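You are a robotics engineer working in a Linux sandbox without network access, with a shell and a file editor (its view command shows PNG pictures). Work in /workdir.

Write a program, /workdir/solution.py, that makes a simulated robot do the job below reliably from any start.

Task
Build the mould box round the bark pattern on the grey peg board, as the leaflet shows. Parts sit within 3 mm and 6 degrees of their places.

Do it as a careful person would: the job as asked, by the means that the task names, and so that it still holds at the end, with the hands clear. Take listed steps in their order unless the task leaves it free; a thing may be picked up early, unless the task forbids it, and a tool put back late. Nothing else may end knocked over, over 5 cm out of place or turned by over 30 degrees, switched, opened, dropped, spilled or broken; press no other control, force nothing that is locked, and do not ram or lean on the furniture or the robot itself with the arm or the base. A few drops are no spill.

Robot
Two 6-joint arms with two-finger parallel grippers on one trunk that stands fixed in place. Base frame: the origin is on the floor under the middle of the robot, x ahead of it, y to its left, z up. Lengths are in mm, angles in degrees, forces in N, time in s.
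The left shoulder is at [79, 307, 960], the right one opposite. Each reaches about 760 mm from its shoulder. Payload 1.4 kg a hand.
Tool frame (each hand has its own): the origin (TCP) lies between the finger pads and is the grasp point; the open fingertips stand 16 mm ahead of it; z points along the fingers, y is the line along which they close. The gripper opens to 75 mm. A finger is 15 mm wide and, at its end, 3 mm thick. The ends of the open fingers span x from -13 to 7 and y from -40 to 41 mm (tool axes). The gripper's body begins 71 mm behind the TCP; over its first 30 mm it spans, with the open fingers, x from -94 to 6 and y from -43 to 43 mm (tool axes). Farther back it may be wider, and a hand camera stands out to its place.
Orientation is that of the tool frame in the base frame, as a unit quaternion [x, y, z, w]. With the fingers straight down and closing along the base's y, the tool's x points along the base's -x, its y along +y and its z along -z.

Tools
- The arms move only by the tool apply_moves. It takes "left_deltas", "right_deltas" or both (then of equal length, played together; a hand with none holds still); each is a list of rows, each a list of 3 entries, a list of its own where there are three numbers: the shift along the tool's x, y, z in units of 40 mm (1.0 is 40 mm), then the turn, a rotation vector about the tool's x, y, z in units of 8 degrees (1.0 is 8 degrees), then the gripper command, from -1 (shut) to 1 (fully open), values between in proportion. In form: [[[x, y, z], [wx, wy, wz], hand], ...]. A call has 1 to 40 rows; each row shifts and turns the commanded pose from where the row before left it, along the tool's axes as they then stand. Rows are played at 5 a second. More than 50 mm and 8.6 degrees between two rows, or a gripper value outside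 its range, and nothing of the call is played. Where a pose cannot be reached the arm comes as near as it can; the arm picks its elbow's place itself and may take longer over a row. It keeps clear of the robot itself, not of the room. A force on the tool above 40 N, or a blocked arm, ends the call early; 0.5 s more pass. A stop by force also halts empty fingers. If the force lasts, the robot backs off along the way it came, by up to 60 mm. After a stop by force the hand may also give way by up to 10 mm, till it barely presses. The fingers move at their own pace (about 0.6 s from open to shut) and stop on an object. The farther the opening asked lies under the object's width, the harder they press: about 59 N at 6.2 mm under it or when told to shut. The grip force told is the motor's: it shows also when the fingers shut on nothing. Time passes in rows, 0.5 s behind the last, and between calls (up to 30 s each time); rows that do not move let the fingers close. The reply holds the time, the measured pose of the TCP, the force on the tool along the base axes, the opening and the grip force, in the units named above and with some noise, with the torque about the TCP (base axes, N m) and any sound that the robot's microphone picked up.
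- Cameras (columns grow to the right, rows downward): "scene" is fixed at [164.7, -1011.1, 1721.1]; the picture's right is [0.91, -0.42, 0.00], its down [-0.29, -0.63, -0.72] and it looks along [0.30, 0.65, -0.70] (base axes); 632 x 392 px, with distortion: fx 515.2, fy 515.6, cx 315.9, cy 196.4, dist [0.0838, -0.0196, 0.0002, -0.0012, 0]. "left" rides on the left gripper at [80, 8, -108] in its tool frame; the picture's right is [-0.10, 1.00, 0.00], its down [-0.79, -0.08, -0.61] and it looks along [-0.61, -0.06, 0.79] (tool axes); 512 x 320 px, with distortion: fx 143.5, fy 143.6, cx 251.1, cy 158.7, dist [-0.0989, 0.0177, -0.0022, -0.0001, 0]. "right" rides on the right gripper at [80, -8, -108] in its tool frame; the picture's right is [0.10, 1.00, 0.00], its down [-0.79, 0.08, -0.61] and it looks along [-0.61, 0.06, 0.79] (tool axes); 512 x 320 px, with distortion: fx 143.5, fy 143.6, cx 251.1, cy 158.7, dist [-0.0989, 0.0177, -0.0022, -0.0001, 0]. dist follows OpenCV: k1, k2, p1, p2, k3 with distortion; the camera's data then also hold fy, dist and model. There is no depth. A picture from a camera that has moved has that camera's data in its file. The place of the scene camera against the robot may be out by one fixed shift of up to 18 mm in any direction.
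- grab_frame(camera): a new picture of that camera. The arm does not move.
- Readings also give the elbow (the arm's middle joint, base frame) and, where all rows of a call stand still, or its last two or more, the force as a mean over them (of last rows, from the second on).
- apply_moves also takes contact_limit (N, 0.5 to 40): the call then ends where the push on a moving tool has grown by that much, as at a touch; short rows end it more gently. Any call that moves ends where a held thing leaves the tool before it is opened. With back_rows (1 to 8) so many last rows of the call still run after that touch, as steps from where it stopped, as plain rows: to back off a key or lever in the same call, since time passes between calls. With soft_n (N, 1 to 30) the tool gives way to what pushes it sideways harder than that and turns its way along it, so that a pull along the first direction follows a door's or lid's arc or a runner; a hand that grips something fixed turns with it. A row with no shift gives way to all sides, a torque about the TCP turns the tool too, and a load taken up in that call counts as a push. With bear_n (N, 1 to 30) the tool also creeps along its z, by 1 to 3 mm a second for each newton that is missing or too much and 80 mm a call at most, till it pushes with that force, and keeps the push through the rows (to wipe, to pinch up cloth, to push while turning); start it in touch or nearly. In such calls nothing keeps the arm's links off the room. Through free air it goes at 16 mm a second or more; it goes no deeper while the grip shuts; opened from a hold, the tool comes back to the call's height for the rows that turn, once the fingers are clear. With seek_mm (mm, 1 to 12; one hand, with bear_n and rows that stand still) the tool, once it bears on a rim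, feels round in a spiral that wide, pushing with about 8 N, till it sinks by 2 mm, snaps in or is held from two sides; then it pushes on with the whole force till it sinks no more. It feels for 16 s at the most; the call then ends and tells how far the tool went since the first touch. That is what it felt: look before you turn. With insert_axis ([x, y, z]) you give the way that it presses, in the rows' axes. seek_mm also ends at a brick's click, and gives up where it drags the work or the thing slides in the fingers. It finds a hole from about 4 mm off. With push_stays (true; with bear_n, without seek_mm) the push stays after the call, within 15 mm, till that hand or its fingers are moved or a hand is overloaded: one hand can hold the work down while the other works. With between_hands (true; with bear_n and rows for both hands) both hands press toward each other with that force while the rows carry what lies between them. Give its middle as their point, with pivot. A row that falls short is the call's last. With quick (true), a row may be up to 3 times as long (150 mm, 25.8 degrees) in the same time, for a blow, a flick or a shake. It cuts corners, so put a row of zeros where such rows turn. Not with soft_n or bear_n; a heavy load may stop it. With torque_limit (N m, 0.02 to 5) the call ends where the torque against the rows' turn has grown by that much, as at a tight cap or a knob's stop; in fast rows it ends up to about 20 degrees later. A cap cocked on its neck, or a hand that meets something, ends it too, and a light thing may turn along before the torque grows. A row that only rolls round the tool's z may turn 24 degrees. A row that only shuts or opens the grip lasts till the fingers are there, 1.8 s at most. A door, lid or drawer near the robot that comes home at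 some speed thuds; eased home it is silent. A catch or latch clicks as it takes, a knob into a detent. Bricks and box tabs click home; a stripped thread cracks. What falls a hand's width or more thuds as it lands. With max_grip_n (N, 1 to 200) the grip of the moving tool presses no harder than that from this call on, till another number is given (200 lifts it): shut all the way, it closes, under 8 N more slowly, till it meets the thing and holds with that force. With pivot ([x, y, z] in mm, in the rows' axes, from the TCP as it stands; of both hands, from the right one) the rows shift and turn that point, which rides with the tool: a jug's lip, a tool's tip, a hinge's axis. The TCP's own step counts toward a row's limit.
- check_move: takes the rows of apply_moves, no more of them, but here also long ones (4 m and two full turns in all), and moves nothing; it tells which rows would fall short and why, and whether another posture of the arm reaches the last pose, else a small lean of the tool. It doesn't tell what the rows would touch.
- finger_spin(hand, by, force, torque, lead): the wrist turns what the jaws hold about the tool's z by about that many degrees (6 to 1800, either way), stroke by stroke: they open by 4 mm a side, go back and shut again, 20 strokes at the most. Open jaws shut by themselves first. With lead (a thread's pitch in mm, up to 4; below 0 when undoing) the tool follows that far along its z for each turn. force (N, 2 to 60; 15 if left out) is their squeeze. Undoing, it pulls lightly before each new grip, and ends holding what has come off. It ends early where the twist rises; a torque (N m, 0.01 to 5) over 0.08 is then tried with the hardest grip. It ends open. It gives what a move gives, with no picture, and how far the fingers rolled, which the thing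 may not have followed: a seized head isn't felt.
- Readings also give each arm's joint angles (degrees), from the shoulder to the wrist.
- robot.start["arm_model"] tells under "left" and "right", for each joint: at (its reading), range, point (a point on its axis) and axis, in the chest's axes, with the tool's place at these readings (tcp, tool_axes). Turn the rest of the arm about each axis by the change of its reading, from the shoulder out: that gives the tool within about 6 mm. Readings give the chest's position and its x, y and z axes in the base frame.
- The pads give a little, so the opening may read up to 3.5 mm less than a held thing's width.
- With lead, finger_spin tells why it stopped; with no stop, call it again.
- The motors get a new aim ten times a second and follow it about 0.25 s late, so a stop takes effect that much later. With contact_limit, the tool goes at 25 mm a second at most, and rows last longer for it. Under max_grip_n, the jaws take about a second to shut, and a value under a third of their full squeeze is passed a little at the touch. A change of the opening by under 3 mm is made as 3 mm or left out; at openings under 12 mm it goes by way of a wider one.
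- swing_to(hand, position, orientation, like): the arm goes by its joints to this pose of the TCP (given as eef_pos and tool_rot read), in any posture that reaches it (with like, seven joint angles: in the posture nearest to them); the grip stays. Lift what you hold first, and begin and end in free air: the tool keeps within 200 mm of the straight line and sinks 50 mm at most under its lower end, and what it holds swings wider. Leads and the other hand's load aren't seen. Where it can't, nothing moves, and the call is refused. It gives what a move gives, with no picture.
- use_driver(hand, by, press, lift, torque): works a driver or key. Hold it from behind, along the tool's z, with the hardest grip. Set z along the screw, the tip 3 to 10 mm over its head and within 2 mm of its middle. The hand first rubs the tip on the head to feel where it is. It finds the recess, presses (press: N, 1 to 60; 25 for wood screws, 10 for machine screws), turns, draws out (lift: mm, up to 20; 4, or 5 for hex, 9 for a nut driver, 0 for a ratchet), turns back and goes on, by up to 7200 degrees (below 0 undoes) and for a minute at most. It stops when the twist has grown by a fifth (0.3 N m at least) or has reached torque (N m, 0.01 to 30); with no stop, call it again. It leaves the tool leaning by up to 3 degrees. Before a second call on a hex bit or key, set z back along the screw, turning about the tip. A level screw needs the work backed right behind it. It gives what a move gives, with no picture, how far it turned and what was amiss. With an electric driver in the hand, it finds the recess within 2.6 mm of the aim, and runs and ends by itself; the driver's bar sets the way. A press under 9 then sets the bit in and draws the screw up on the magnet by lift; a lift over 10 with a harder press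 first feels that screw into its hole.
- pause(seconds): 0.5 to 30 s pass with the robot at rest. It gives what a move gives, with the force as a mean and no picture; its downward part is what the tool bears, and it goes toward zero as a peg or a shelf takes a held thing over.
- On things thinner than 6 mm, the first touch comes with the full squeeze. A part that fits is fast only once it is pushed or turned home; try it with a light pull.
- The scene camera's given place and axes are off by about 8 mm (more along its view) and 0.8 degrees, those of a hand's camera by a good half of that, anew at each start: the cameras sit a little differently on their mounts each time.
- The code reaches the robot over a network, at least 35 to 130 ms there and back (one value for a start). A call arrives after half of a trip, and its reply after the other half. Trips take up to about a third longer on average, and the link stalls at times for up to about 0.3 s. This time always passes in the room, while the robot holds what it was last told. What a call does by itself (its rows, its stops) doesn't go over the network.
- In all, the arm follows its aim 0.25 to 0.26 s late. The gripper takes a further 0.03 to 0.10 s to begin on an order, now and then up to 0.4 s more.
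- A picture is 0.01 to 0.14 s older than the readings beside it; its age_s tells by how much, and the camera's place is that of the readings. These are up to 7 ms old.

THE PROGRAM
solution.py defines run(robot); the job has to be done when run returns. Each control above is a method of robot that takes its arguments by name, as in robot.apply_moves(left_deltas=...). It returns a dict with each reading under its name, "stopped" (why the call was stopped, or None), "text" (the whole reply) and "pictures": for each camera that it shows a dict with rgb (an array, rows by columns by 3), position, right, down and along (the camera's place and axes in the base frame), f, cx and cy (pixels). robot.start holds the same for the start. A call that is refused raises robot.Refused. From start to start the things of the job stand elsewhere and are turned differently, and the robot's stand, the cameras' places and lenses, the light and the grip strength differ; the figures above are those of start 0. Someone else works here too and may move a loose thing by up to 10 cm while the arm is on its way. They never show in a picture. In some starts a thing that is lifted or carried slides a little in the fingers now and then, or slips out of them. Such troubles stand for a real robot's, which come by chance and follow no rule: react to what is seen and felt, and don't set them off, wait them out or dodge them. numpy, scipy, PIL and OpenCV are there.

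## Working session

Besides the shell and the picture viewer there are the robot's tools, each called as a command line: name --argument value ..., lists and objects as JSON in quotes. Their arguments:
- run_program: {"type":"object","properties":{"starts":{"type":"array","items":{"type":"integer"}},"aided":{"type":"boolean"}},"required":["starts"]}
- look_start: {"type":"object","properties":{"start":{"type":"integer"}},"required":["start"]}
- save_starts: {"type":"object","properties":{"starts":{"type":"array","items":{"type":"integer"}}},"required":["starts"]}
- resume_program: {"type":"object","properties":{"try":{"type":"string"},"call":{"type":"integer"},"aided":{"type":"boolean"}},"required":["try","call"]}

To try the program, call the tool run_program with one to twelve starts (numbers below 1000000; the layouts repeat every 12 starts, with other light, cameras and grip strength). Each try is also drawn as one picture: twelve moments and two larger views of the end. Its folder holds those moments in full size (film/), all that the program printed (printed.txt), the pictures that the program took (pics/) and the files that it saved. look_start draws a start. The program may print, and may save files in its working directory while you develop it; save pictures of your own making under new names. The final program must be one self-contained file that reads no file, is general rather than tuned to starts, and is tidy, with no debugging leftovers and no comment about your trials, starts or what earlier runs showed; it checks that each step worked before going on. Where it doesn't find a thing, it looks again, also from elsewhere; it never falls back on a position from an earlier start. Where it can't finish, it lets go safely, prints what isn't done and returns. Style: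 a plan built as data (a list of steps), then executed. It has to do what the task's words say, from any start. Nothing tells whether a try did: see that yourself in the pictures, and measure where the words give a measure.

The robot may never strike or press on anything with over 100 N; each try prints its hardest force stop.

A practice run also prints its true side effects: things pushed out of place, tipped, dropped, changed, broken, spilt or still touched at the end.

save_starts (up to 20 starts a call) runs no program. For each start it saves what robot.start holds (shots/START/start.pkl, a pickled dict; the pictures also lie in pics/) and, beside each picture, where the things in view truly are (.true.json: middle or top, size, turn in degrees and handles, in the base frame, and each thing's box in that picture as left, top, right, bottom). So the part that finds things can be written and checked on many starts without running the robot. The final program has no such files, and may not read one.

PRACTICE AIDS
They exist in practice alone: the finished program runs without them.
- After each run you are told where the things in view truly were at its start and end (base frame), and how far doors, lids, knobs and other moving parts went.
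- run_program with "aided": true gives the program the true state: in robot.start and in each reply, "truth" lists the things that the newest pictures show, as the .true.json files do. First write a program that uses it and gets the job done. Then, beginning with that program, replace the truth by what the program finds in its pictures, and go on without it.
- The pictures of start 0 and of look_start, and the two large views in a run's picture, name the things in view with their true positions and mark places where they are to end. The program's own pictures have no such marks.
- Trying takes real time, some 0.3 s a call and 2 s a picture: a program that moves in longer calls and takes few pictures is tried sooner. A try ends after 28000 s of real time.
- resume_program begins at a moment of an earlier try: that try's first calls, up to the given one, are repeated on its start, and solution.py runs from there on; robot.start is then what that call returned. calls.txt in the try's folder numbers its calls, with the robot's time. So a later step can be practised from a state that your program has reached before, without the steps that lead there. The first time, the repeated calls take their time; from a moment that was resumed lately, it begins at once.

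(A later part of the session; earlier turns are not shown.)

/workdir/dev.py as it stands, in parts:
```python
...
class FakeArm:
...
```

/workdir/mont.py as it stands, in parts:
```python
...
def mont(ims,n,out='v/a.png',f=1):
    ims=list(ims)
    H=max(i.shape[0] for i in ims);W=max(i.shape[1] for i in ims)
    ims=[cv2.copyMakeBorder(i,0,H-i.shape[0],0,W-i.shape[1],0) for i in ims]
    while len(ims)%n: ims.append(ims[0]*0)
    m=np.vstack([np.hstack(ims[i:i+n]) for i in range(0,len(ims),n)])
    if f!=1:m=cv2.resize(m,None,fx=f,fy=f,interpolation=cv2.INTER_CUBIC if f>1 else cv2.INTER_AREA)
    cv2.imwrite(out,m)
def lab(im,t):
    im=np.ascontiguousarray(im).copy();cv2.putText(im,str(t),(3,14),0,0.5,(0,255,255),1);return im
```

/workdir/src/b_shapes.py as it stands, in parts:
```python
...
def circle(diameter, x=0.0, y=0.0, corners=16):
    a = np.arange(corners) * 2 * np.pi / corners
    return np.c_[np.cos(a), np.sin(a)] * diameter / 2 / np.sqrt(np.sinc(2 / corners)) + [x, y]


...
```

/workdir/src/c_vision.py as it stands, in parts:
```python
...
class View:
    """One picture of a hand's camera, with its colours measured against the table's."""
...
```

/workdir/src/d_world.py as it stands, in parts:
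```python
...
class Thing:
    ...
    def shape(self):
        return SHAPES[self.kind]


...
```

```bash
cd /workdir && cat src/g_planning.py
```

```text
# -------------------------------------------------------------------------- planning


class Part:
    """How a kind of part is taken and seated.

    sites: (point, closing direction, width, how far the TCP stays back from the point, cost).
    turn: the least turn about z that leaves the part the same.  lead: how deep it sinks into its seat.
    Grasps of one family differ only by such turns.
    """

    def __init__(self, sites, turn, lead):
        grasps, families, self.turn, self.lead = [], {}, turn, lead
        for (point, closing, width, back, cost), side, angle in product(sites, (1, -1), range(0, 360, 5)):
            y = side * np.array(closing, float)
            z = twist(np.r_[0, 0, 0, y * angle])[:3, :3] @ unit(np.cross(y, UP if y[2] == 0 else X))
            grasp = pose(point - back * z, np.c_[np.cross(y, z), y, z])
            family = min(tuple(np.rint(rz(a) @ grasp[:3] * 97).ravel()) for a in range(0, 360, turn))
            grasps.append((grasp, width, cost, families.setdefault(family, len(families))))
        self.grasps, self.widths, self.costs, self.families = map(np.array, zip(*grasps))


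def pin_part(head):
    return Part([((0, 0, z), rz(a)[:, 1], head, 8, (z - 61) / 5) for z in (61, 63, 65) for a in range(0, 180, 15)], 15, 51)


X, Y = (1, 0, 0), (0, 1, 0)
PARTS = {
    "pattern": Part([((0, 0, z), Y, 52, 16, z / 5 - 1) for z in (4.5, 6, 8)], 180, 9),
    "post": Part([((0, 0, z), axis, 30, back, (z - 50 + back) / 10)
                  for axis in (X, Y) for z, back in ((50, 0), (57, 0), (57, 6))], 360, 22),
    "notched wall": Part([((x, 0, z), Y, 9, 0, abs(x) / 30 + (z - 45) / 10)
                          for x, z in ((0, 45), (0, 50), (-22, 53), (22, 53))], 180, 66),
    "long wall": Part([((x, 0, z), Y, 9, 0, abs(x) / 30 + (z - 47) / 10)
                       for x in (-25, 0, 25) for z in (47, 54)], 180, 66),
    "bridge": Part([((x, 0, z), Y, 24, 10, abs(x) / 30 + z / 5 - 2) for x in (-50, -25, 0, 25, 50)
                    for z in (11, 13)], 360, 14),
    "sprue pin": pin_part(21.5),
    "vent pin": pin_part(13.5),
}
ROOM_TO_TAKE, ROOM_TO_LEAVE, DETOUR = 22, 14, 6


@cache
def hand_points(hand, opening):
    """Points on the hand in the tool's frame, and the room each of them needs."""
    fingers = []
    for z in (16, 11, 5, -2, -10, -20, -30, -42, -56, -70):
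        thick = np.interp(-z, -FINGER_OUTER[:, 2], FINGER_OUTER[:, 1])
        for x, y in product(np.linspace(z - 20, 7, 3 + (20 - z) // 10), (0, thick)):
            fingers += [(x, side * (opening / 2 + y), z, 0 if z > -15 else 2) for side in (-1, 1)]
    body = np.r_[box_points([[-94, -48, -100], [6, 48, -71]], 14), box_points([[-74, -30, -200], [-14, 30, -100]], 20)]
    camera = apply(camera_mount(hand), [0, 0, -14])
    stalk = np.linspace(camera, [-14, 0, -140], 5)
    points = np.r_[fingers, np.c_[body, np.full(len(body), 7)], np.c_[stalk, [26, 14, 14, 14, 14]]]
    return points[:, :3], points[:, 3]


def distance(points, T, boxes):
    """How far each point lies outside the boxes of a shape at T."""
    local = apply(inv(T), points)[:, None]
    outside = np.maximum(boxes[:, 0] - local, local - boxes[:, 1])
    return (norm(np.maximum(outside, 0)) + np.minimum(outside.max(-1), 0)).min(1)


def eased(hand, T):
    """T, or the pose nearest to it that the arm reaches by leaning the tool outward."""
    radial = unit((T[:3, 3] - shoulder(hand)) * [1, 1, 0])
    for lean in range(0, 40, 2):
        tilted = pose(T[:3, 3], Rotation.from_rotvec(np.cross(radial, UP) * lean * DEG).as_matrix() @ T[:3, :3])
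        if reach_margin(hand, tilted) > 3:
            return tilted
    raise Failure(f"the {hand} arm cannot get there")


def posture_cost(hand, tools, rise):
    """How awkward tool poses are; endless where the arm cannot get there from the rise above."""
    above = tools.copy()
    above[..., 2, 3] += rise
    margin = np.minimum(reach_margin(hand, tools), reach_margin(hand, above))
    pitch = np.arctan2(-tools[..., 2, 0], -tools[..., 2, 2]) / DEG
    cost = np.where(pitch > 15, (pitch - 15) / 25, (15 - pitch) / 18) ** 2 + 12 / np.maximum(margin, 1)
    return np.where((margin > 3) & (tools[..., 2, 2] < -0.4), cost, np.inf)


@dataclass
class Move:
    """One grasp of a thing by one hand, and the pose that it takes the thing to."""
    cost: float
    thing: Thing
    hand: str
    grasp: int
    target: np.ndarray = None
    seat: np.ndarray = None


NO_MOVE = Move(99, None, None, None)


def least(moves):
    return (moves + [NO_MOVE])[0].cost


class Planner:
    """Chooses grasps; where no single one serves, the part is set down and taken anew."""

    def __init__(self, world, bare):
        self.world, self.table, self.bare = world, world.table, bare
        self.standing = [(thing, world.pose(thing)) for thing in world.things if not thing.lost]
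        self.free_spots = cache(self.free_spots)

    def with_parts(self, kind_and_poses):
        """A planner for the time when these parts stand there too."""
        planner = copy(self)
        planner.standing = self.standing + [(Thing(kind, None), T) for kind, T in kind_and_poses]
        return planner

    def crowding(self, move, T, spare):
        """The cost of the little room round the hand as it comes down on the thing at T."""
        part, tool = PARTS[move.thing.kind], T @ PARTS[move.thing.kind].grasps[move.grasp]
        points, needs = hand_points(move.hand, min(part.widths[move.grasp] + spare, FULL_OPENING))
        points, needs = np.concatenate([apply(raised(tool, rise), points) for rise in (0, 22)]), np.tile(needs, 2)
        room = points[:, 2] - needs - self.table
        low = room < 125
        points, needs, room = points[low], needs[low], room.min()
        for thing, place in [(move.thing, T)] + [item for item in self.standing if item[0] is not move.thing]:
            if room > 2 and len(points) and norm(place[:2, 3] - tool[:2, 3]) < 280:
                room = min(room, (distance(points, place, thing.shape.boxes) - needs).min() + 3 * (place is T))
        return np.inf if room < 2 else 5 / min(room, 10) - 0.5

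    def grasps(self, thing, T, rise, spare):
        """The grasps of a thing at T that an arm reaches with room to spare, the best first."""
        part, moves = PARTS[thing.kind], []
        for hand in SIDE:
            costs = posture_cost(hand, T @ part.grasps, rise) + part.costs / 2
            moves += [Move(costs[g], thing, hand, g) for g in np.argsort(costs)[:350] if costs[g] < 14]
        for move in moves:
            move.cost += self.crowding(move, T, spare)
        return sorted((move for move in moves if move.cost < np.inf), key=lambda move: move.cost)

    def takes(self, thing):
        return self.grasps(thing, self.world.pose(thing), 30, ROOM_TO_TAKE)

    def leaves(self, thing, seat):
        return self.grasps(thing, seat, PARTS[thing.kind].lead + 10, ROOM_TO_LEAVE)

    def route(self, takes, leaves, seat):
        """The best first move from these ways to take a thing to these ways to seat it."""
        if not takes or not leaves:
            return NO_MOVE
        part = PARTS[takes[0].thing.kind]
        best = {(leave.hand, part.families[leave.grasp]): leave for leave in reversed(leaves)}
        moves = [replace(take, cost=take.cost + leave.cost, seat=seat,
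                         target=seat @ part.grasps[leave.grasp] @ inv(part.grasps[take.grasp]))
                 for take in takes if (leave := best.get((take.hand, part.families[take.grasp])))] + [NO_MOVE]
        if min(move.cost for move in moves) > takes[0].cost + leaves[0].cost + DETOUR:
            moves += self.detours(takes[:40], leaves[:40], *self.free_spots(takes[0].thing.kind))
        return min(moves, key=lambda move: move.cost)

    def next_move(self, things, seats):
        """Pairs things of one kind with open seats, and begins with the pair that the others would hinder most."""
        takes, leaves = [self.takes(thing) for thing in things], [self.leaves(things[0], seat) for seat in seats]
        moves = [[self.route(take, leave, seat) for leave, seat in zip(leaves, seats)] for take in takes]
        ranked = []
        for t, s in zip(*linear_sum_assignment([[move.cost for move in row] for row in moves])):
            if moves[t][s] is not NO_MOVE:
                later = self.with_parts([(things[t].kind, seat) for seat in seats if seat is not seats[s]])
                before = takes[t][0].cost + leaves[s][0].cost
                after = least(later.takes(things[t])) + least(later.leaves(things[t], seats[s]))
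                ranked.append((before - after + moves[t][s].cost / 10, moves[t][s]))
        if not ranked:
            raise Failure("no grasp brings it to its place")
        return min(ranked, key=lambda item: item[0])[1]

    def detours(self, takes, leaves, places, costs):
        """Good first moves by way of one of the places on the table."""
        grasps = PARTS[takes[0].thing.kind].grasps
        there, onward = (np.array([move.cost + posture_cost(move.hand, places @ grasps[move.grasp], 35)
                                   for move in moves]) for moves in (takes, leaves))
        total, moves = there.min(0) + onward.min(0) + costs, []
        for k in np.argsort(total)[:1500]:
            if len(moves) > 30 or total[k] == np.inf:
                break
            take, leave = takes[there[:, k].argmin()], leaves[onward[:, k].argmin()]
            cost = (total[k] + self.crowding(take, places[k], ROOM_TO_LEAVE)
                    + self.crowding(replace(leave, thing=take.thing), places[k], ROOM_TO_TAKE))
            moves += [replace(take, cost=cost + DETOUR - 2, target=places[k])] * bool(cost < np.inf)
        return moves

    def free_spots(self, kind):
        """Poses on the table with room round a part, and the cost of that room."""
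        grid = np.stack(np.meshgrid(np.arange(260, 640, 10.0), np.arange(-420, 260, 10.0), [self.table]), -1)[:, :, 0]
        points = grid.reshape(-1, 3)
        free = self.bare(points)
        for thing, T in self.standing:
            free &= np.min([distance(points + z * UP, T, thing.shape.boxes) for z in (8, 30)], 0) > 6
        room = 10 * cv2.distanceTransform(np.pad(free.reshape(grid.shape[:2]), 1).astype(np.uint8), cv2.DIST_L2, 5)
        places = np.array([pose(p, rz(yaw)) for p in grid[::2, ::2][room[1:-1:2, 1:-1:2] > 20] for yaw in range(0, 360, 15)])
        if not len(places):
            return np.zeros((0, 4, 4)), np.zeros(0)
        body = np.einsum("kij,nj->kni", places[:, :2, :3], SHAPES[kind].skin[::3]) + places[:, None, :2, 3]
        cells = np.clip(np.rint((body - grid[0, 0, :2]) / 10).astype(int) + 1, 0, np.array(room.shape[::-1]) - 1)
        gap = room[cells[..., 1], cells[..., 0]].min(1)
        return places[gap > 15], 40 / gap[gap > 15]
```

```bash
cd /workdir && cat src/h_job.py x/dbg.py x/aided.py build.sh
```

```text
# --------------------------------------------------------------------------- the job


@dataclass
class Step:
    """Put parts of one kind at these poses in the board's frame, in any order."""
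    name: str
    kind: str
    seats: list


BRIDGE_Z = BOARD_TOP + NOTCH_BOTTOM - LUG
PLAN = [
    Step("the bark pattern on its pins", "pattern", [pose([0, 0, BOARD_TOP])]),
    Step("the four posts on their pegs", "post", [pose([*peg, BOARD_TOP], rz(90 * k)) for k, peg in enumerate(PEGS)]),
    Step("the notched walls in the grooves", "notched wall", [pose([x, 0, BOARD_TOP], rz(90)) for x in (-70, 70)]),
    Step("the long walls in the grooves", "long wall", [pose([0, y, BOARD_TOP]) for y in (-50, 50)]),
    Step("the bridge in the notches", "bridge", [pose([0, 0, BRIDGE_Z])]),
    Step("the sprue pin in the red hole", "sprue pin", [pose([SPRUE_HOLE, 0, BRIDGE_Z + 20 - PIN_NECK])]),
    Step("the vent pin in the yellow hole", "vent pin", [pose([VENT_HOLE, 0, BRIDGE_Z + 20 - PIN_NECK])]),
]

PARK = {"right": pose([250, -400, 1030], downward(0, 15)), "left": pose([260, 340, 1030], downward(0, 15))}
SURVEY = {"right": [(320, -130, 950, 10, 0), (390, -40, 950, 75, 15), (500, -130, 940, -15, 22), (580, -290, 940, 10, 28),
                    (380, -280, 950, 50, 0), (320, -480, 950, -10, 0), (500, -490, 940, -35, 22), (410, -230, 940, -70, 15)],
          "left": [(330, 110, 950, -10, 0), (390, 30, 950, -85, 15), (520, 80, 940, -10, 28), (540, 230, 950, -10, 24),
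                   (350, 250, 960, -30, 0), (410, 160, 950, 50, 15)]}
SEARCH = [(0, 0), (0, 0), (1, 0), (-1, 0), (0, 1), (0, -1), (1.5, 1.5), (-1.5, -1.5), (1.5, -1.5), (-1.5, 1.5)]


class Builder:
    def __init__(self, robot):
        self.world = World()
        self.eyes = Eyes(self.world)
        self.arms = {hand: Arm(robot, self.world, hand) for hand in SIDE}
        self.active = None

    @property
    def board(self):
        return self.world.of_kind("board")[0]

    # ---- moving about

    def headroom(self, arm):
        """A function of the tool's pose: how far the hand and its load are above everything else."""
        world = self.world
        top = max([apply(world.pose(thing), thing.shape.corners)[:, 2].max() for thing in world.things
                   if thing is not arm.load and not thing.lost] + [world.table + 75])
        points, needs = hand_points(arm.hand, FULL_OPENING)
        load = apply(arm.load.local, arm.load.shape.corners) if arm.load else points
        return lambda tool: min((apply(tool, points)[:, 2] - needs).min(), apply(tool, load)[:, 2].min()) - top - 22

    def rise(self, arm):
        missing = -self.headroom(arm)(arm.tool)
        if missing > 4:
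            arm.line(eased(arm.hand, raised(arm.tool, missing)))

    def travel(self, arm, goal):
        """Brings the hand over the goal, above everything, with the other arm out of the way."""
        if self.active not in (None, arm):
            self.park(self.active)
        self.active, room = arm, self.headroom(arm)
        self.rise(arm)
        arm.swing(eased(arm.hand, raised(goal, max(0, -room(goal)))), room)

    def park(self, arm):
        self.rise(arm)
        arm.swing(PARK[arm.hand], self.headroom(arm))
        self.active = None

    def survey(self):
        for arm in self.arms.values():
            arm.swing(PARK[arm.hand])
        for hand, stops in SURVEY.items():
            for x, y, z, yaw, pitch in stops:
                self.travel(self.arms[hand], pose([x, y, z], downward(yaw, pitch)))
                self.eyes.look(self.arms[hand])

    # ---- taking and seating

    def expect(self, arm, *things):
        seen = self.eyes.look(arm)
        for thing in things:
            if seen[thing] is False:
                raise Failure(f"the {thing.kind} is not where it was")

    def pick(self, move):
        arm, thing, world = self.arms[move.hand], move.thing, self.world
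        grasp, width = PARTS[thing.kind].grasps[move.grasp], PARTS[thing.kind].widths[move.grasp]
        arm.grip = min(1.0, 2 * (width + ROOM_TO_TAKE) / FULL_OPENING - 1)
        self.travel(arm, world.pose(thing) @ grasp)
        self.expect(arm, thing)
        arm.line(eased(arm.hand, raised(world.pose(thing) @ grasp, 36)))
        self.expect(arm, thing)
        arm.line(raised(world.pose(thing) @ grasp, 2), step=10)
        arm.settle(world.pose(thing) @ grasp, within=0.8)
        arm.open_to(0)
        if not width - 4.5 < arm.opening < width + 2:
            raise Failure(f"the fingers did not close on the {thing.kind}")
        self.hold(arm, thing, grasp)
        arm.line(raised(arm.tool, 36), step=6)
        self.expect(arm, thing)

    def hold(self, arm, thing, grasp):
        """Notes a thing as held: the pads centre it and line it up; the rest stays as it stood."""
        off = untwist(self.world.relative(thing, arm)[0] @ grasp) * [1, 0, 1, 0, 1, 0]
        local = twist(off) @ inv(grasp)
        self.world.put(thing, arm.tool @ local, seen_from(local, in_hand(0.9, 0.7) + SQUEEZE), arm)
        arm.load = thing

    def release(self, arm, parent):
        thing, world = arm.load, self.world
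        arm.relax()
        T = world.pose(thing)
        arm.open_to(arm.opening + ROOM_TO_LEAVE)
        arm.load = None
        world.put(thing, T, [1, 1, 1, 0.7, 0.7, 1.2], parent)
        arm.line(eased(arm.hand, raised(arm.tool, 40)), step=8)

    def seat(self, arm, seat, lead):
        """Lowers the held part into its seat, given in the board's frame, trying again beside it if it jams."""
        thing, world, board = arm.load, self.world, self.board

        def tool(height, aside=(0, 0)):
            return world.pose(board) @ shifted(seat, [*aside, height]) @ inv(thing.local)

        self.travel(arm, tool(lead + 10))
        self.expect(arm, thing, board)
        for aside in SEARCH:
            arm.line(tool(lead + 7, aside), step=8)
            self.expect(arm, thing, board)
            arm.line(tool(lead + 4, aside), step=8)
            arm.settle(tool(lead + 4, aside), thing.local[:3, 3])
            arm.line(tool(-10, aside), step=4, learn=False)
            world.loosen(board, on_table(0.7, 0.3))
            world.loosen(thing, self.eyes.slack(thing, 0.7))
            self.eyes.look(arm)
            if (inv(seat) @ world.relative(thing, board)[0])[2, 3] < 2.5:
                return
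            arm.relax()
        raise Failure(f"the {thing.kind} does not go in")

    def set_down(self, arm, target):
        thing = arm.load
        self.travel(arm, target @ inv(thing.local))
        self.expect(arm, thing)
        arm.line(raised(target @ inv(thing.local), 6), step=10)
        arm.settle(raised(target @ inv(thing.local), 5), thing.local[:3, 3], within=0.8)
        arm.line(raised(target @ inv(thing.local), -5), step=3, learn=False)

    def open_seats(self, step):
        return [seat for seat in step.seats if not self.filling(step.kind, seat)]

    def filling(self, kind, seat):
        """The things of a kind that sit in a seat, well within what the job allows."""
        found = []
        for thing in self.world.of_kind(kind):
            off = untwist(inv(seat) @ self.world.relative(thing, self.board)[0])
            R = (inv(seat) @ self.world.relative(thing, self.board)[0])[:3, :3]
            turn = wrapped(heading(R[:, 0]), PARTS[kind].turn)
            if (not thing.lost and thing.parent is self.board and norm(off[:3]) < 2.6
                    and angle_between(R[:, 2], UP) < 5 and (abs(turn) < 5 or kind.endswith("pin"))):
                found.append(thing)
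        return found

    def advance(self, step):
        """Makes one move toward the end of a step."""
        world, board = self.world, self.board
        seated = [thing for seat in step.seats for thing in self.filling(step.kind, seat)]
        things = [thing for thing in world.of_kind(step.kind) if thing not in seated]
        planned = world.pose(board)
        move = Planner(world, self.eyes.bare).next_move(things, [planned @ seat for seat in self.open_seats(step)])
        arm = self.arms[move.hand]
        self.pick(move)
        if move.seat is None:
            self.set_down(arm, move.target)
            self.release(arm, None)
        else:
            self.seat(arm, inv(planned) @ move.target, PARTS[step.kind].lead)
            self.release(arm, board)
        self.expect(arm, move.thing)


SQUEEZE = np.diag(np.square([0, 0.3, 0, 0.4, 0, 0.4]))


# ======== development only
import pickle,time,traceback
np.set_printoptions(precision=1,suppress=True,linewidth=170)
KIND={'peg board':'board','corner post':'post','long mould wall':'long wall','notched mould wall':'notched wall','bark pattern':'pattern','wooden bridge':'bridge','sprue pin':'sprue pin','vent pin':'vent pin','pin block':'pin block','wall rack':'rack'}
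class Tap:
    def __init__(s,r): s.r=r;s.start=r.start;s.Refused=r.Refused;s.n=0;s.pics=[];s.truth=None;s.last=None;s.clock=0
    def __getattr__(s,name):
        def f(**k):
            o=getattr(s.r,name)(**k);s.n+=1
            if name=='grab_frame': s.truth=o.get('truth');s.pic=o['pictures'][k['camera']]
            else:
                s.last=o;s.clock=o.get('clock',0)
                x=[l for l in o['text'].split('\n') if 'sound' in l or 'heard' in l or 'click' in l or 'thud' in l]
                if x or o['stopped']: log('   !!',o['stopped'],x)
            return o
        return f
TAP=None;LOGF=open('debug.txt','w');PICS=[]
def log(*a): print('[%d %ds]'%(TAP.n,TAP.clock),*a,file=LOGF,flush=True)
def wrap(cls,name,before=None,after=None):
    f=getattr(cls,name)
    def g(s,*a,**k):
        if before: before(s,*a,**k)
        r=f(s,*a,**k)
        if after: after(s,r,*a,**k)
        return r
    setattr(cls,name,g)
def short(t): return t.kind.replace(' wall','W').replace(' pin','')+str(t.slot.start//6-12)
FITS={}
def _fit(s,r,view,thing,slack=0.0):
    if r is not None: FITS[thing]=(r.support,slack,len(r.points),r.points.uv.astype(np.float16),r.weights>0.3)
wrap(Eyes,'fit',after=_fit)
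def _photo(s,v,arm):
    FITS.clear();p=dict(TAP.pic);p['rgb']=cv2.imencode('.png',p['rgb'])[1]
    PICS.append(dict(h=arm.hand,pic=p,joints=v.joints,lag=v.lag,opening=v.opening,truth=TAP.truth,call=TAP.n,load=arm.load and arm.load.kind))
wrap(Eyes,'photograph',after=_photo)
def _look(s,r,arm,*a,**k):
    w=s.world;PICS[-1]['fits']=[(t.kind,)+f for t,f in FITS.items()];PICS[-1]['world']=[(t.kind,w.relative(t,s.views[-1])[0],t.lost) for t in w.things];PICS[-1]['camera']=w.pose(s.views[-1]);PICS[-1]['table']=w.table;PICS[-1]['mount']=w.mount(arm.hand)
    x=' '.join('%s%s:%.2f%s'%('' if ok else '*',short(t),FITS[t][0],'/s%d'%FITS[t][1] if FITS[t][1] else '') for t,ok in r.items() if ok is not None and t in FITS and(not ok or FITS[t][1] or t is arm.load or t.kind=='board'))
    log('  pic',len(PICS)-1,arm.hand,x,('inhand %s'%untwist(arm.load.local@GRASP[0])) if arm.load else '')
    if arm.load and TAP.truth:
        c=[t for t in TAP.truth if KIND.get(t['name'])==arm.load.kind];b=[t for t in TAP.truth if t['name']=='peg board']
        if c and b:
            t=min(c,key=lambda t:norm(np.array(t['centre'])-w.pose(arm.load)[:3,3]));B=pose([*b[0]['centre'][:2],740],rz(b[0]['yaw']));E=w.relative(arm.load,w.of_kind('board')[0])[0]
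            log('      rel est',apply(E,[0,0,t['size'][2]/2]),'true',apply(inv(B),t['centre']),'tilt',t['tilt'],'yaw %.1f %.0f'%(heading(E[:3,0]),wrapped(t['yaw']-b[0]['yaw'])))
wrap(Eyes,'look',after=_look)
GRASP=[EYE]
def _pick(s,m):
    G=PARTS[m.thing.kind].grasps[m.grasp];GRASP[0]=G;tl=s.world.pose(m.thing)@G
    log('PICK',short(m.thing),m.hand,s.world.pose(m.thing)[:3,3],'pitch %.0f'%np.degrees(np.arctan2(-tl[2,0],-tl[2,2])),'tcp',G[:3,3],'cost %.1f'%m.cost,'->',None if m.target is None else m.target[:3,3],'seat' if m.seat is not None else 'stage')
wrap(Builder,'pick',before=_pick)
wrap(Builder,'hold',after=lambda s,r,arm,t,g:log('  hold',arm.opening,untwist(t.local@g)))
def _settle(s,r,goal,point=(0,0,0),**k): log('  settled',apply(s.tool,point)-apply(goal,point),'rot',untwist(inv(goal)@s.tool)[3:])
wrap(Arm,'settle',after=_settle)
def _line(s,r,goal,**k):
    if k.get('learn') is False: log('  pressed',s.tool[:3,3]-goal[:3,3],'lag',s.lag,'F',TAP.last[s.hand+'_force'],'open',s.opening)
wrap(Arm,'line',after=_line)
def report(b):
    for t in b.world.things:
        if t.parent is b.board:
            E=b.world.relative(t,b.board)[0];log('  on board',short(t),E[:3,3],'yaw %.1f tilt %.1f'%(heading(E[:3,0]),angle_between(E[:3,2],UP)))
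    log('table %.1f'%b.world.table);pickle.dump(PICS,open('pics.pkl','wb'))
def run(robot):
    global TAP
    TAP=Tap(robot);b=Builder(TAP);w=b.world
    def seed(s,v,arm):
        for t in (TAP.truth or [])+robot.start['truth']:
            k=KIND.get(t['name']);T=pose([*t['centre'][:2],t['foot_top_z'][0]-740+w.table],rz(t['yaw']))
            if k and len(PICS)<=14 and not any(norm(w.pose(o)[:2,3]-T[:2,3])<30 for o in w.of_kind(k)) and len(w.of_kind(k))<{'post':4,'long wall':2,'notched wall':2}.get(k,1): w.add(k,T,[1.5,1.5,.2,.1,.1,1])
    wrap(Eyes,'photograph',after=seed)
    try:
        b.survey()
        for step in PLAN:
            for k in range(3*len(step.seats)+1):
                if not b.open_seats(step):break
                b.advance(step)
    except Exception: print(traceback.format_exc()[-700:])
    report(b)
#!/bin/bash
# usage: build.sh [extra files]
cd /workdir; cat src/*.py "$@" > solution.py; python3 -c "import ast;ast.parse(open('solution.py').read())"; wc -l solution.py
```

run_program --starts '[10]' --aided true

```text
start 10: the program ran to its end; ended at 119 s after 86 calls; force stops 0; side effects: none; picture: runs/012_start10/film.png
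truly, at the start (base frame, mm): peg board middle [406.0, -167.0, 762.0], turned -82.0 degrees; corner post middle [262.0, -196.0, 773.0], turned 47.0 degrees; corner post middle [405.0, -492.0, 773.0], turned 55.0 degrees; corner post middle [554.0, -187.0, 773.0], turned 57.0 degrees; corner post middle [549.0, -313.0, 773.0], turned 144.0 degrees; long mould wall middle [520.0, 146.0, 777.0], turned -4.0 degrees; notched mould wall middle [517.0, 96.0, 777.0], turned -4.0 degrees; long mould wall middle [514.0, 47.0, 777.0], turned -4.0 degrees; notched mould wall middle [511.0, -3.0, 777.0], turned -4.0 degrees; bark pattern middle [381.0, 18.0, 749.0], turned 39.0 degrees; wooden bridge middle [338.0, -438.0, 750.0], turned 85.0 degrees; sprue pin middle [537.0, -135.0, 774.0], turned 118.0 degrees; vent pin middle [501.0, -451.0, 779.0], turned -70.0 degrees; silicone beaker middle [365.0, 440.0, 918.0], turned -90.0 degrees; air filter middle [365.0, 365.0, 896.0], turned -90.0 degrees; blue pump valve middle [455.0, 380.0, 905.0], turned -90.0 degrees
truly, at the end (base frame, mm): peg board middle [406.0, -167.0, 762.0], turned -82.0 degrees; corner post middle [262.0, -196.0, 773.0], turned 47.0 degrees; corner post middle [405.0, -492.0, 773.0], turned 55.0 degrees; corner post middle [554.0, -187.0, 773.0], turned 57.0 degrees; corner post middle [549.0, -313.0, 773.0], turned 144.0 degrees; long mould wall middle [520.0, 146.0, 777.0], turned -4.0 degrees; notched mould wall middle [517.0, 96.0, 777.0], turned -4.0 degrees; long mould wall middle [514.0, 47.0, 777.0], turned -4.0 degrees; notched mould wall middle [511.0, -3.0, 777.0], turned -4.0 degrees; bark pattern middle [407.0, -167.0, 771.0], turned 98.0 degrees; wooden bridge middle [338.0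, -438.0, 750.0], turned 85.0 degrees; sprue pin middle [537.0, -135.0, 774.0], turned 118.0 degrees; vent pin middle [501.0, -451.0, 779.0], turned -70.0 degrees; air filter middle [365.0, 365.0, 896.0], turned -90.0 degrees; silicone beaker middle [365.0, 440.0, 918.0], turned -90.0 degrees; blue pump valve middle [455.0, 380.0, 905.0], turned -90.0 degrees
Traceback (most recent call last):
  File "solution.py", line 1381, in run
    b.advance(step)
    ~~~~~~~~~^^^^^^
  File "solution.py", line 1294, in advance
    self.pick(move)
    ~~~~~~~~~^^^^^^
  File "solution.py", line 1329, in g
    r=f(s,*a,**k)
  File "solution.py", line 1212, in pick
    self.expect(arm, thing)
    ~~~~~~~~~~~^^^^^^^^^^^^
  File "solution.py", line 1205, in expect
    raise Failure(f"the {thing.kind} is not where it was")
<run_path>.Failure: the post is not where it was
```

```bash
cd /workdir && cat runs/012_start10/debug.txt; cat dev.py mont.py
```

```text
[7 8s]   pic 0 right board0:0.84 
[10 12s]   pic 1 right board0:0.84 
[13 18s]   pic 2 right board0:0.80 
[16 22s]   pic 3 right board0:0.80 notchedW8:0.80/s3 post3:0.62/s3 sprue11:0.81/s3 
[19 26s]   pic 4 right board0:0.78 
[22 30s]   pic 5 right board0:0.79/s3 
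[25 33s]   pic 6 right  
[28 37s]   pic 7 right board0:0.79 post3:0.61/s3 sprue11:0.79/s3 
[33 45s]   pic 8 left board0:0.74 notchedW8:0.84/s3 
[36 49s]   pic 9 left board0:0.82 
[39 55s]   pic 10 left board0:0.87/s3 rack14:0.63/s3 longW5:0.92/s3 longW7:0.90/s3 notchedW6:0.90/s3 notchedW8:0.91/s3 
[42 58s]   pic 11 left board0:0.64 longW5:0.92/s3 longW7:0.89/s3 notchedW6:0.91/s3 notchedW8:0.90/s3 
[45 61s]   pic 12 left  
[48 66s]   pic 13 left longW5:0.89/s3 longW7:0.91/s3 notchedW6:0.85/s3 notchedW8:0.87/s3 
[48 66s] PICK pattern9 right [382.1  18.4 741.3] pitch 15 tcp [-4.1  0.  23.5] cost 1.7 -> [ 407.3 -168.5  763. ] seat
[53 76s]   pic 14 right board0:0.74/s3 
[55 78s]   pic 15 right board0:0.75 
[60 84s]   settled [ 0.6  0.1 -1.3] rot [ 0.  -0.4  0.1]
[61 85s]   hold 51.3 [ 0.7  0.  -1.5 -0.   0.6  0. ]
[63 87s]   pic 16 right board0:0.72 pattern9:0.62 inhand [ 0.6 -0.  -1.4  0.1  0.3  0. ]
[63 87s]       rel est [-184.2   -2.1   40. ] true [-182.1   -2.7   39. ] tilt 1 yaw 120.4 121
[67 93s]   pic 17 right board0:0.81 pattern9:0.70 inhand [ 0.6 -0.  -1.3  0.1  0.3  0.1]
[67 93s]       rel est [ -2.6  -3.7 106. ] true [ -1.5  -3.8 105. ] tilt 1 yaw -179.8 -179
[69 96s]   pic 18 right board0:0.77 pattern9:0.70 inhand [ 0.6  0.  -1.4  0.1  0.3  0.1]
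[69 96s]       rel est [ 1.3 -3.6 45.5] true [ 2.6 -3.4 45. ] tilt 1 yaw -179.9 -180
[76 103s]   settled [ 0.6 -0.4  1.7] rot [-0.3  0.3  0.4]
[77 105s]   pressed [0.4 0.8 9.6] lag [ 0.1  1.4  1.1 -2.2 -0.3 -0.3] F [-0.7, -1.1, 8.1] open 51.3
[78 105s]   pic 19 right board0:0.66 pattern9:0.67 inhand [ 0.8 -0.  -1.9  0.2  0.2  0. ]
[78 105s]       rel est [-0.5  0.9 31.9] true [ 0.1  1.  31. ] tilt 1 yaw 179.9 -180
[82 110s]   pic 20 right board0:0.78 
[82 110s] PICK post1 right [ 260.6 -196.6  739.1] pitch 15 tcp [ 0.  0. 50.] cost 0.5 -> [ 366.1 -245.   760.5] seat
[86 118s]   pic 21 right board0:0.81 *post1:0.45/s9 
[86 118s]   on board pattern9 [-0.3  0.8 23.1] yaw 179.8 tilt 0.5
[86 118s] table 738.3
import sys,glob,pickle,time,json
exec(''.join(open(f).read() for f in sorted(glob.glob('/workdir/src/*.py'))))
from mont import mont,lab
np.set_printoptions(precision=2,suppress=True,linewidth=170)
KIND={'peg board':'board','corner post':'post','long mould wall':'long wall','notched mould wall':'notched wall','bark pattern':'pattern','wooden bridge':'bridge','sprue pin':'sprue pin','vent pin':'vent pin','pin block':'pin block','wall rack':'rack'}
def canon(h,j):
    m=-SIDE[h];return np.array([m*j[0],j[1],j[3],j[4],m*(j[5]-90),m*j[6]])
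class FakeArm:
    def __init__(s,h):s.hand=h
    def set(s,r,cmd=None):
        h=s.hand;s.joints=0.5*canon(h,r[h+'_joint angles'])+0.5*inverse(h,pose(r[h+'_eef_pos'],Rotation.from_quat(r[h+'_tool_rot']).as_matrix()))[0]
        s.lag=np.zeros(6) if cmd is None else inverse(h,pose(*cmd))[0]-s.joints;s.opening=r[h+'_gripper_width'];return s
def truth_pose(t): return pose([t['centre'][0],t['centre'][1],t['foot_top_z'][0]],rz(t['yaw']))
def crop(view,fits,size=450,pad=14,gam=0.8):
    uv=np.concatenate([f.points.uv for f in fits]);c=(uv.min(0)+uv.max(0))/2;w=(uv.max(0)-uv.min(0)).max()+pad;k=size/w
    M=np.array([[k,0,size/2-k*c[0]],[0,k,size/2-k*c[1]]]);im=cv2.warpAffine(view.rgb[...,::-1],M,(size,size),flags=cv2.INTER_CUBIC)
    im=np.ascontiguousarray((255*np.clip(im/max(np.percentile(im,99.5),1),0,1)**gam).astype(np.uint8))
    for f in fits:
        for u,w in zip(f.points.uv,f.weights): cv2.circle(im,tuple(int(round(a)) for a in M@[*u,1]),1 if k>3 else 0,(0,255,0) if w>0.3 else (255,0,255),-1)
    return im
def truths(L):
    out={}
    for e in L:
        for t in e['truth'] or []:
            if t['name'] in KIND: out.setdefault((t['name'],tuple(np.round(np.array(t['centre'])/15))),t)
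    return list(out.values())
def table_wood(w,v):
    g=np.stack(np.meshgrid(np.arange(380,700,8.),np.arange(-480,250,8.),[0.]),-1).reshape(-1,3)
    P=apply(w.relative(None,v)[0],g);uv,ok=v.shows(P)
    c=sample(v.rgb,uv[ok][None])[0];wt=1/norm(P[ok])**2
    k=(c[:,0]>1.08*c[:,1])&(c[:,1]>1.15*c[:,2])&(c[:,1]>0.72*c[:,0])
    c=c[k];l=c.sum(1);return np.median(c[l>np.percentile(l,40)],0)
def plot(series,w=520,h=200,lim=None,title=''):
    im=np.full((h,w,3),255,np.uint8);allv=np.concatenate([np.asarray(s,float) for s in series]);lo,hi=lim or (allv.min(),allv.max())
    Y=lambda v:int(h-8-(v-lo)/(hi-lo+1e-9)*(h-16))
    if lo<0<hi: cv2.line(im,(0,Y(0)),(w,Y(0)),(180,180,180),1)
    for s,c in zip(series,[(200,0,0),(0,0,220),(0,150,0),(150,0,150),(0,150,150),(0,0,0)]):
        P=np.array([[int(4+i*(w-8)/max(len(s)-1,1)),Y(v)] for i,v in enumerate(s)],np.int32);cv2.polylines(im,[P],False,c,1,cv2.LINE_AA)
    cv2.putText(im,'%s [%.2f,%.2f]'%(title,lo,hi),(3,12),0,0.4,(0,0,0),1);cv2.rectangle(im,(0,0),(w-1,h-1),(0,0,0));return im
def alltruth(s):
    T=truths([{'truth':json.load(open(f))['things']} for k in (s%12,s%12+12) for f in glob.glob(f'/workdir/shots/{k}/pics/*.true.json')]);U=[]
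    for t in T:
        if not any(u['name']==t['name'] and norm(np.array(u['centre'])-t['centre'])<12 for u in U):U.append(t)
    return U
def truth_world(s):
    w=World()
    for t in alltruth(s): w.add(KIND[t['name']],truth_pose(t),[1]*6)
    if not w.of_kind('rack'):
        P=[w.pose(t) for t in w.of_kind('long wall','notched wall')];w.add('rack',pose([*np.mean([p[:2,3] for p in P],0),740],P[0][:3,:3]@rz(90)),[1]*6)
    if not w.of_kind('pin block'):
        P=w.pose(w.of_kind('vent pin')[0]);w.add('pin block',P@pose([-30,0,-5]),[1]*6)
    return w
import sys,cv2,pickle,numpy as np
def mont(ims,n,out='v/a.png',f=1):
    ims=list(ims)
    H=max(i.shape[0] for i in ims);W=max(i.shape[1] for i in ims)
    ims=[cv2.copyMakeBorder(i,0,H-i.shape[0],0,W-i.shape[1],0) for i in ims]
    while len(ims)%n: ims.append(ims[0]*0)
    m=np.vstack([np.hstack(ims[i:i+n]) for i in range(0,len(ims),n)])
    if f!=1:m=cv2.resize(m,None,fx=f,fy=f,interpolation=cv2.INTER_CUBIC if f>1 else cv2.INTER_AREA)
    cv2.imwrite(out,m)
def lab(im,t):
    im=np.ascontiguousarray(im).copy();cv2.putText(im,str(t),(3,14),0,0.5,(0,255,255),1);return im
```

View /workdir/runs/012_start10/film.png

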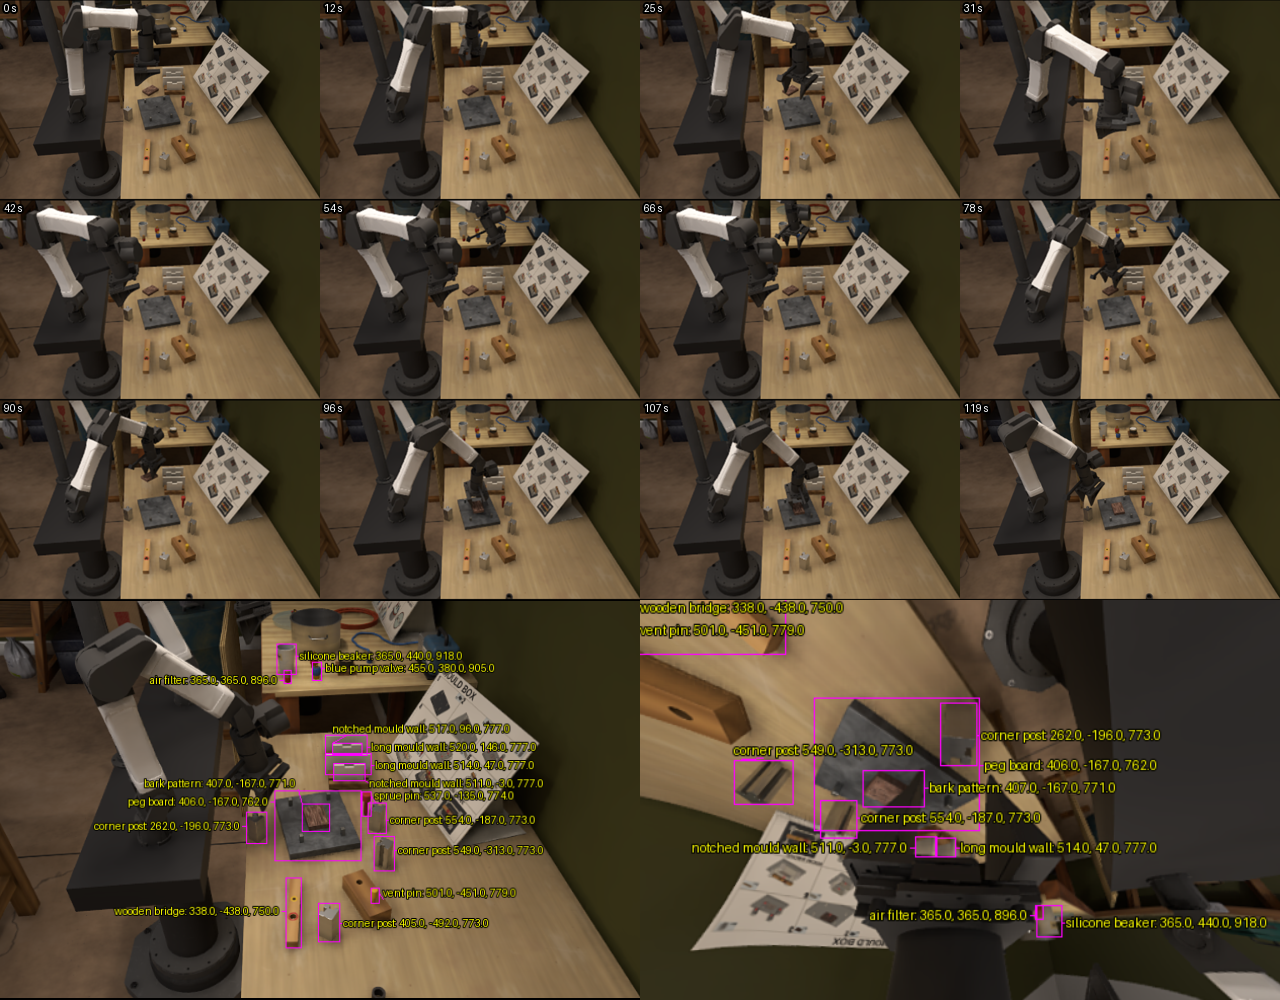

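```bash
cd /workdir && cat > show.py <<'EOF'
"""show.py RUN i[:kind[:n]] ... : pictures of a run with the logged fits"""
from dev import *
def load(run):
    d=sorted(glob.glob(f'/workdir/runs/{run}*'))[0]
    P=pickle.load(open(d+'/pics.pkl','rb'))
    for e in P:
        if e['pic']['rgb'].ndim<3: e['pic']['rgb']=cv2.imdecode(e['pic']['rgb'],1)
    return P
def mkview(e):
    a=FakeArm(e['h']);a.joints,a.lag,a.opening,a.load=e['joints'],e['lag'],e['opening'],None
    return View(e['pic'],a)
def zoom(e,c,w,size=480,dots=True,gam=.8,model=False):
    k=size/w;M=np.array([[k,0,size/2-k*c[0]],[0,k,size/2-k*c[1]]]);im=cv2.warpAffine(e['pic']['rgb'][...,::-1].astype(np.float32),M,(size,size),flags=cv2.INTER_CUBIC)
    im=np.ascontiguousarray((255*np.clip(im/max(np.percentile(im,99.5),1),0,1)**gam).astype(np.uint8))
    if dots:
        for f in e.get('fits',[]):
            for u,ok in zip(f[4].astype(float),f[5]): cv2.circle(im,tuple(int(round(a)) for a in M@[*u,1]),1 if k>3 else 0,(0,255,0) if ok else (255,0,255),-1)
    return im
def full(e,k=1.25):
    im=cv2.resize(e['pic']['rgb'][...,::-1],None,fx=k,fy=k,interpolation=cv2.INTER_CUBIC).astype(np.float32)
    im=np.ascontiguousarray((255*np.clip(im/max(np.percentile(im,99.5),1),0,1)**.8).astype(np.uint8))
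    for f in e.get('fits',[]):
        for u,ok in zip(f[4].astype(float),f[5]): cv2.circle(im,tuple(int(round(a)) for a in (u+.5)*k-.5),0,(0,255,0) if ok else (255,0,255),-1)
    return im
if __name__=='__main__':
    P=load(sys.argv[1]);ims=[]
    for a in sys.argv[2:]:
        a=a.split(':');e=P[int(a[0])]
        if len(a)==1: ims.append(lab(full(e),a[0]));continue
        if a[1][0].isdigit():
            x,y,w=map(float,a[1].split(','));ims+=[lab(zoom(e,(x,y),w,420,d),a[0]) for d in ((0,1) if len(a)==2 else (int(a[2]),))];continue
        fs=[f for f in e['fits'] if f[0].startswith(a[1])];fs.sort(key=lambda f:-f[3]);f=fs[int(a[2]) if len(a)>2 else 0];uv=f[4].astype(float)
        ims+=[lab(zoom(e,(uv.min(0)+uv.max(0))/2,(uv.max(0)-uv.min(0)).max()+24,420,d),'%s %.2f'%(a[0],f[1])) for d in (0,1)]
    mont(ims,2 if max(i.shape[1] for i in ims)>500 else 4 if len(ims)>3 else len(ims))
EOF
python3 show.py 012 21 20 && cp v/a.png v/b.png && python3 show.py 012 21:post:0 21:post:1 21:post:2 19:pattern
```

```text
(no output)
```

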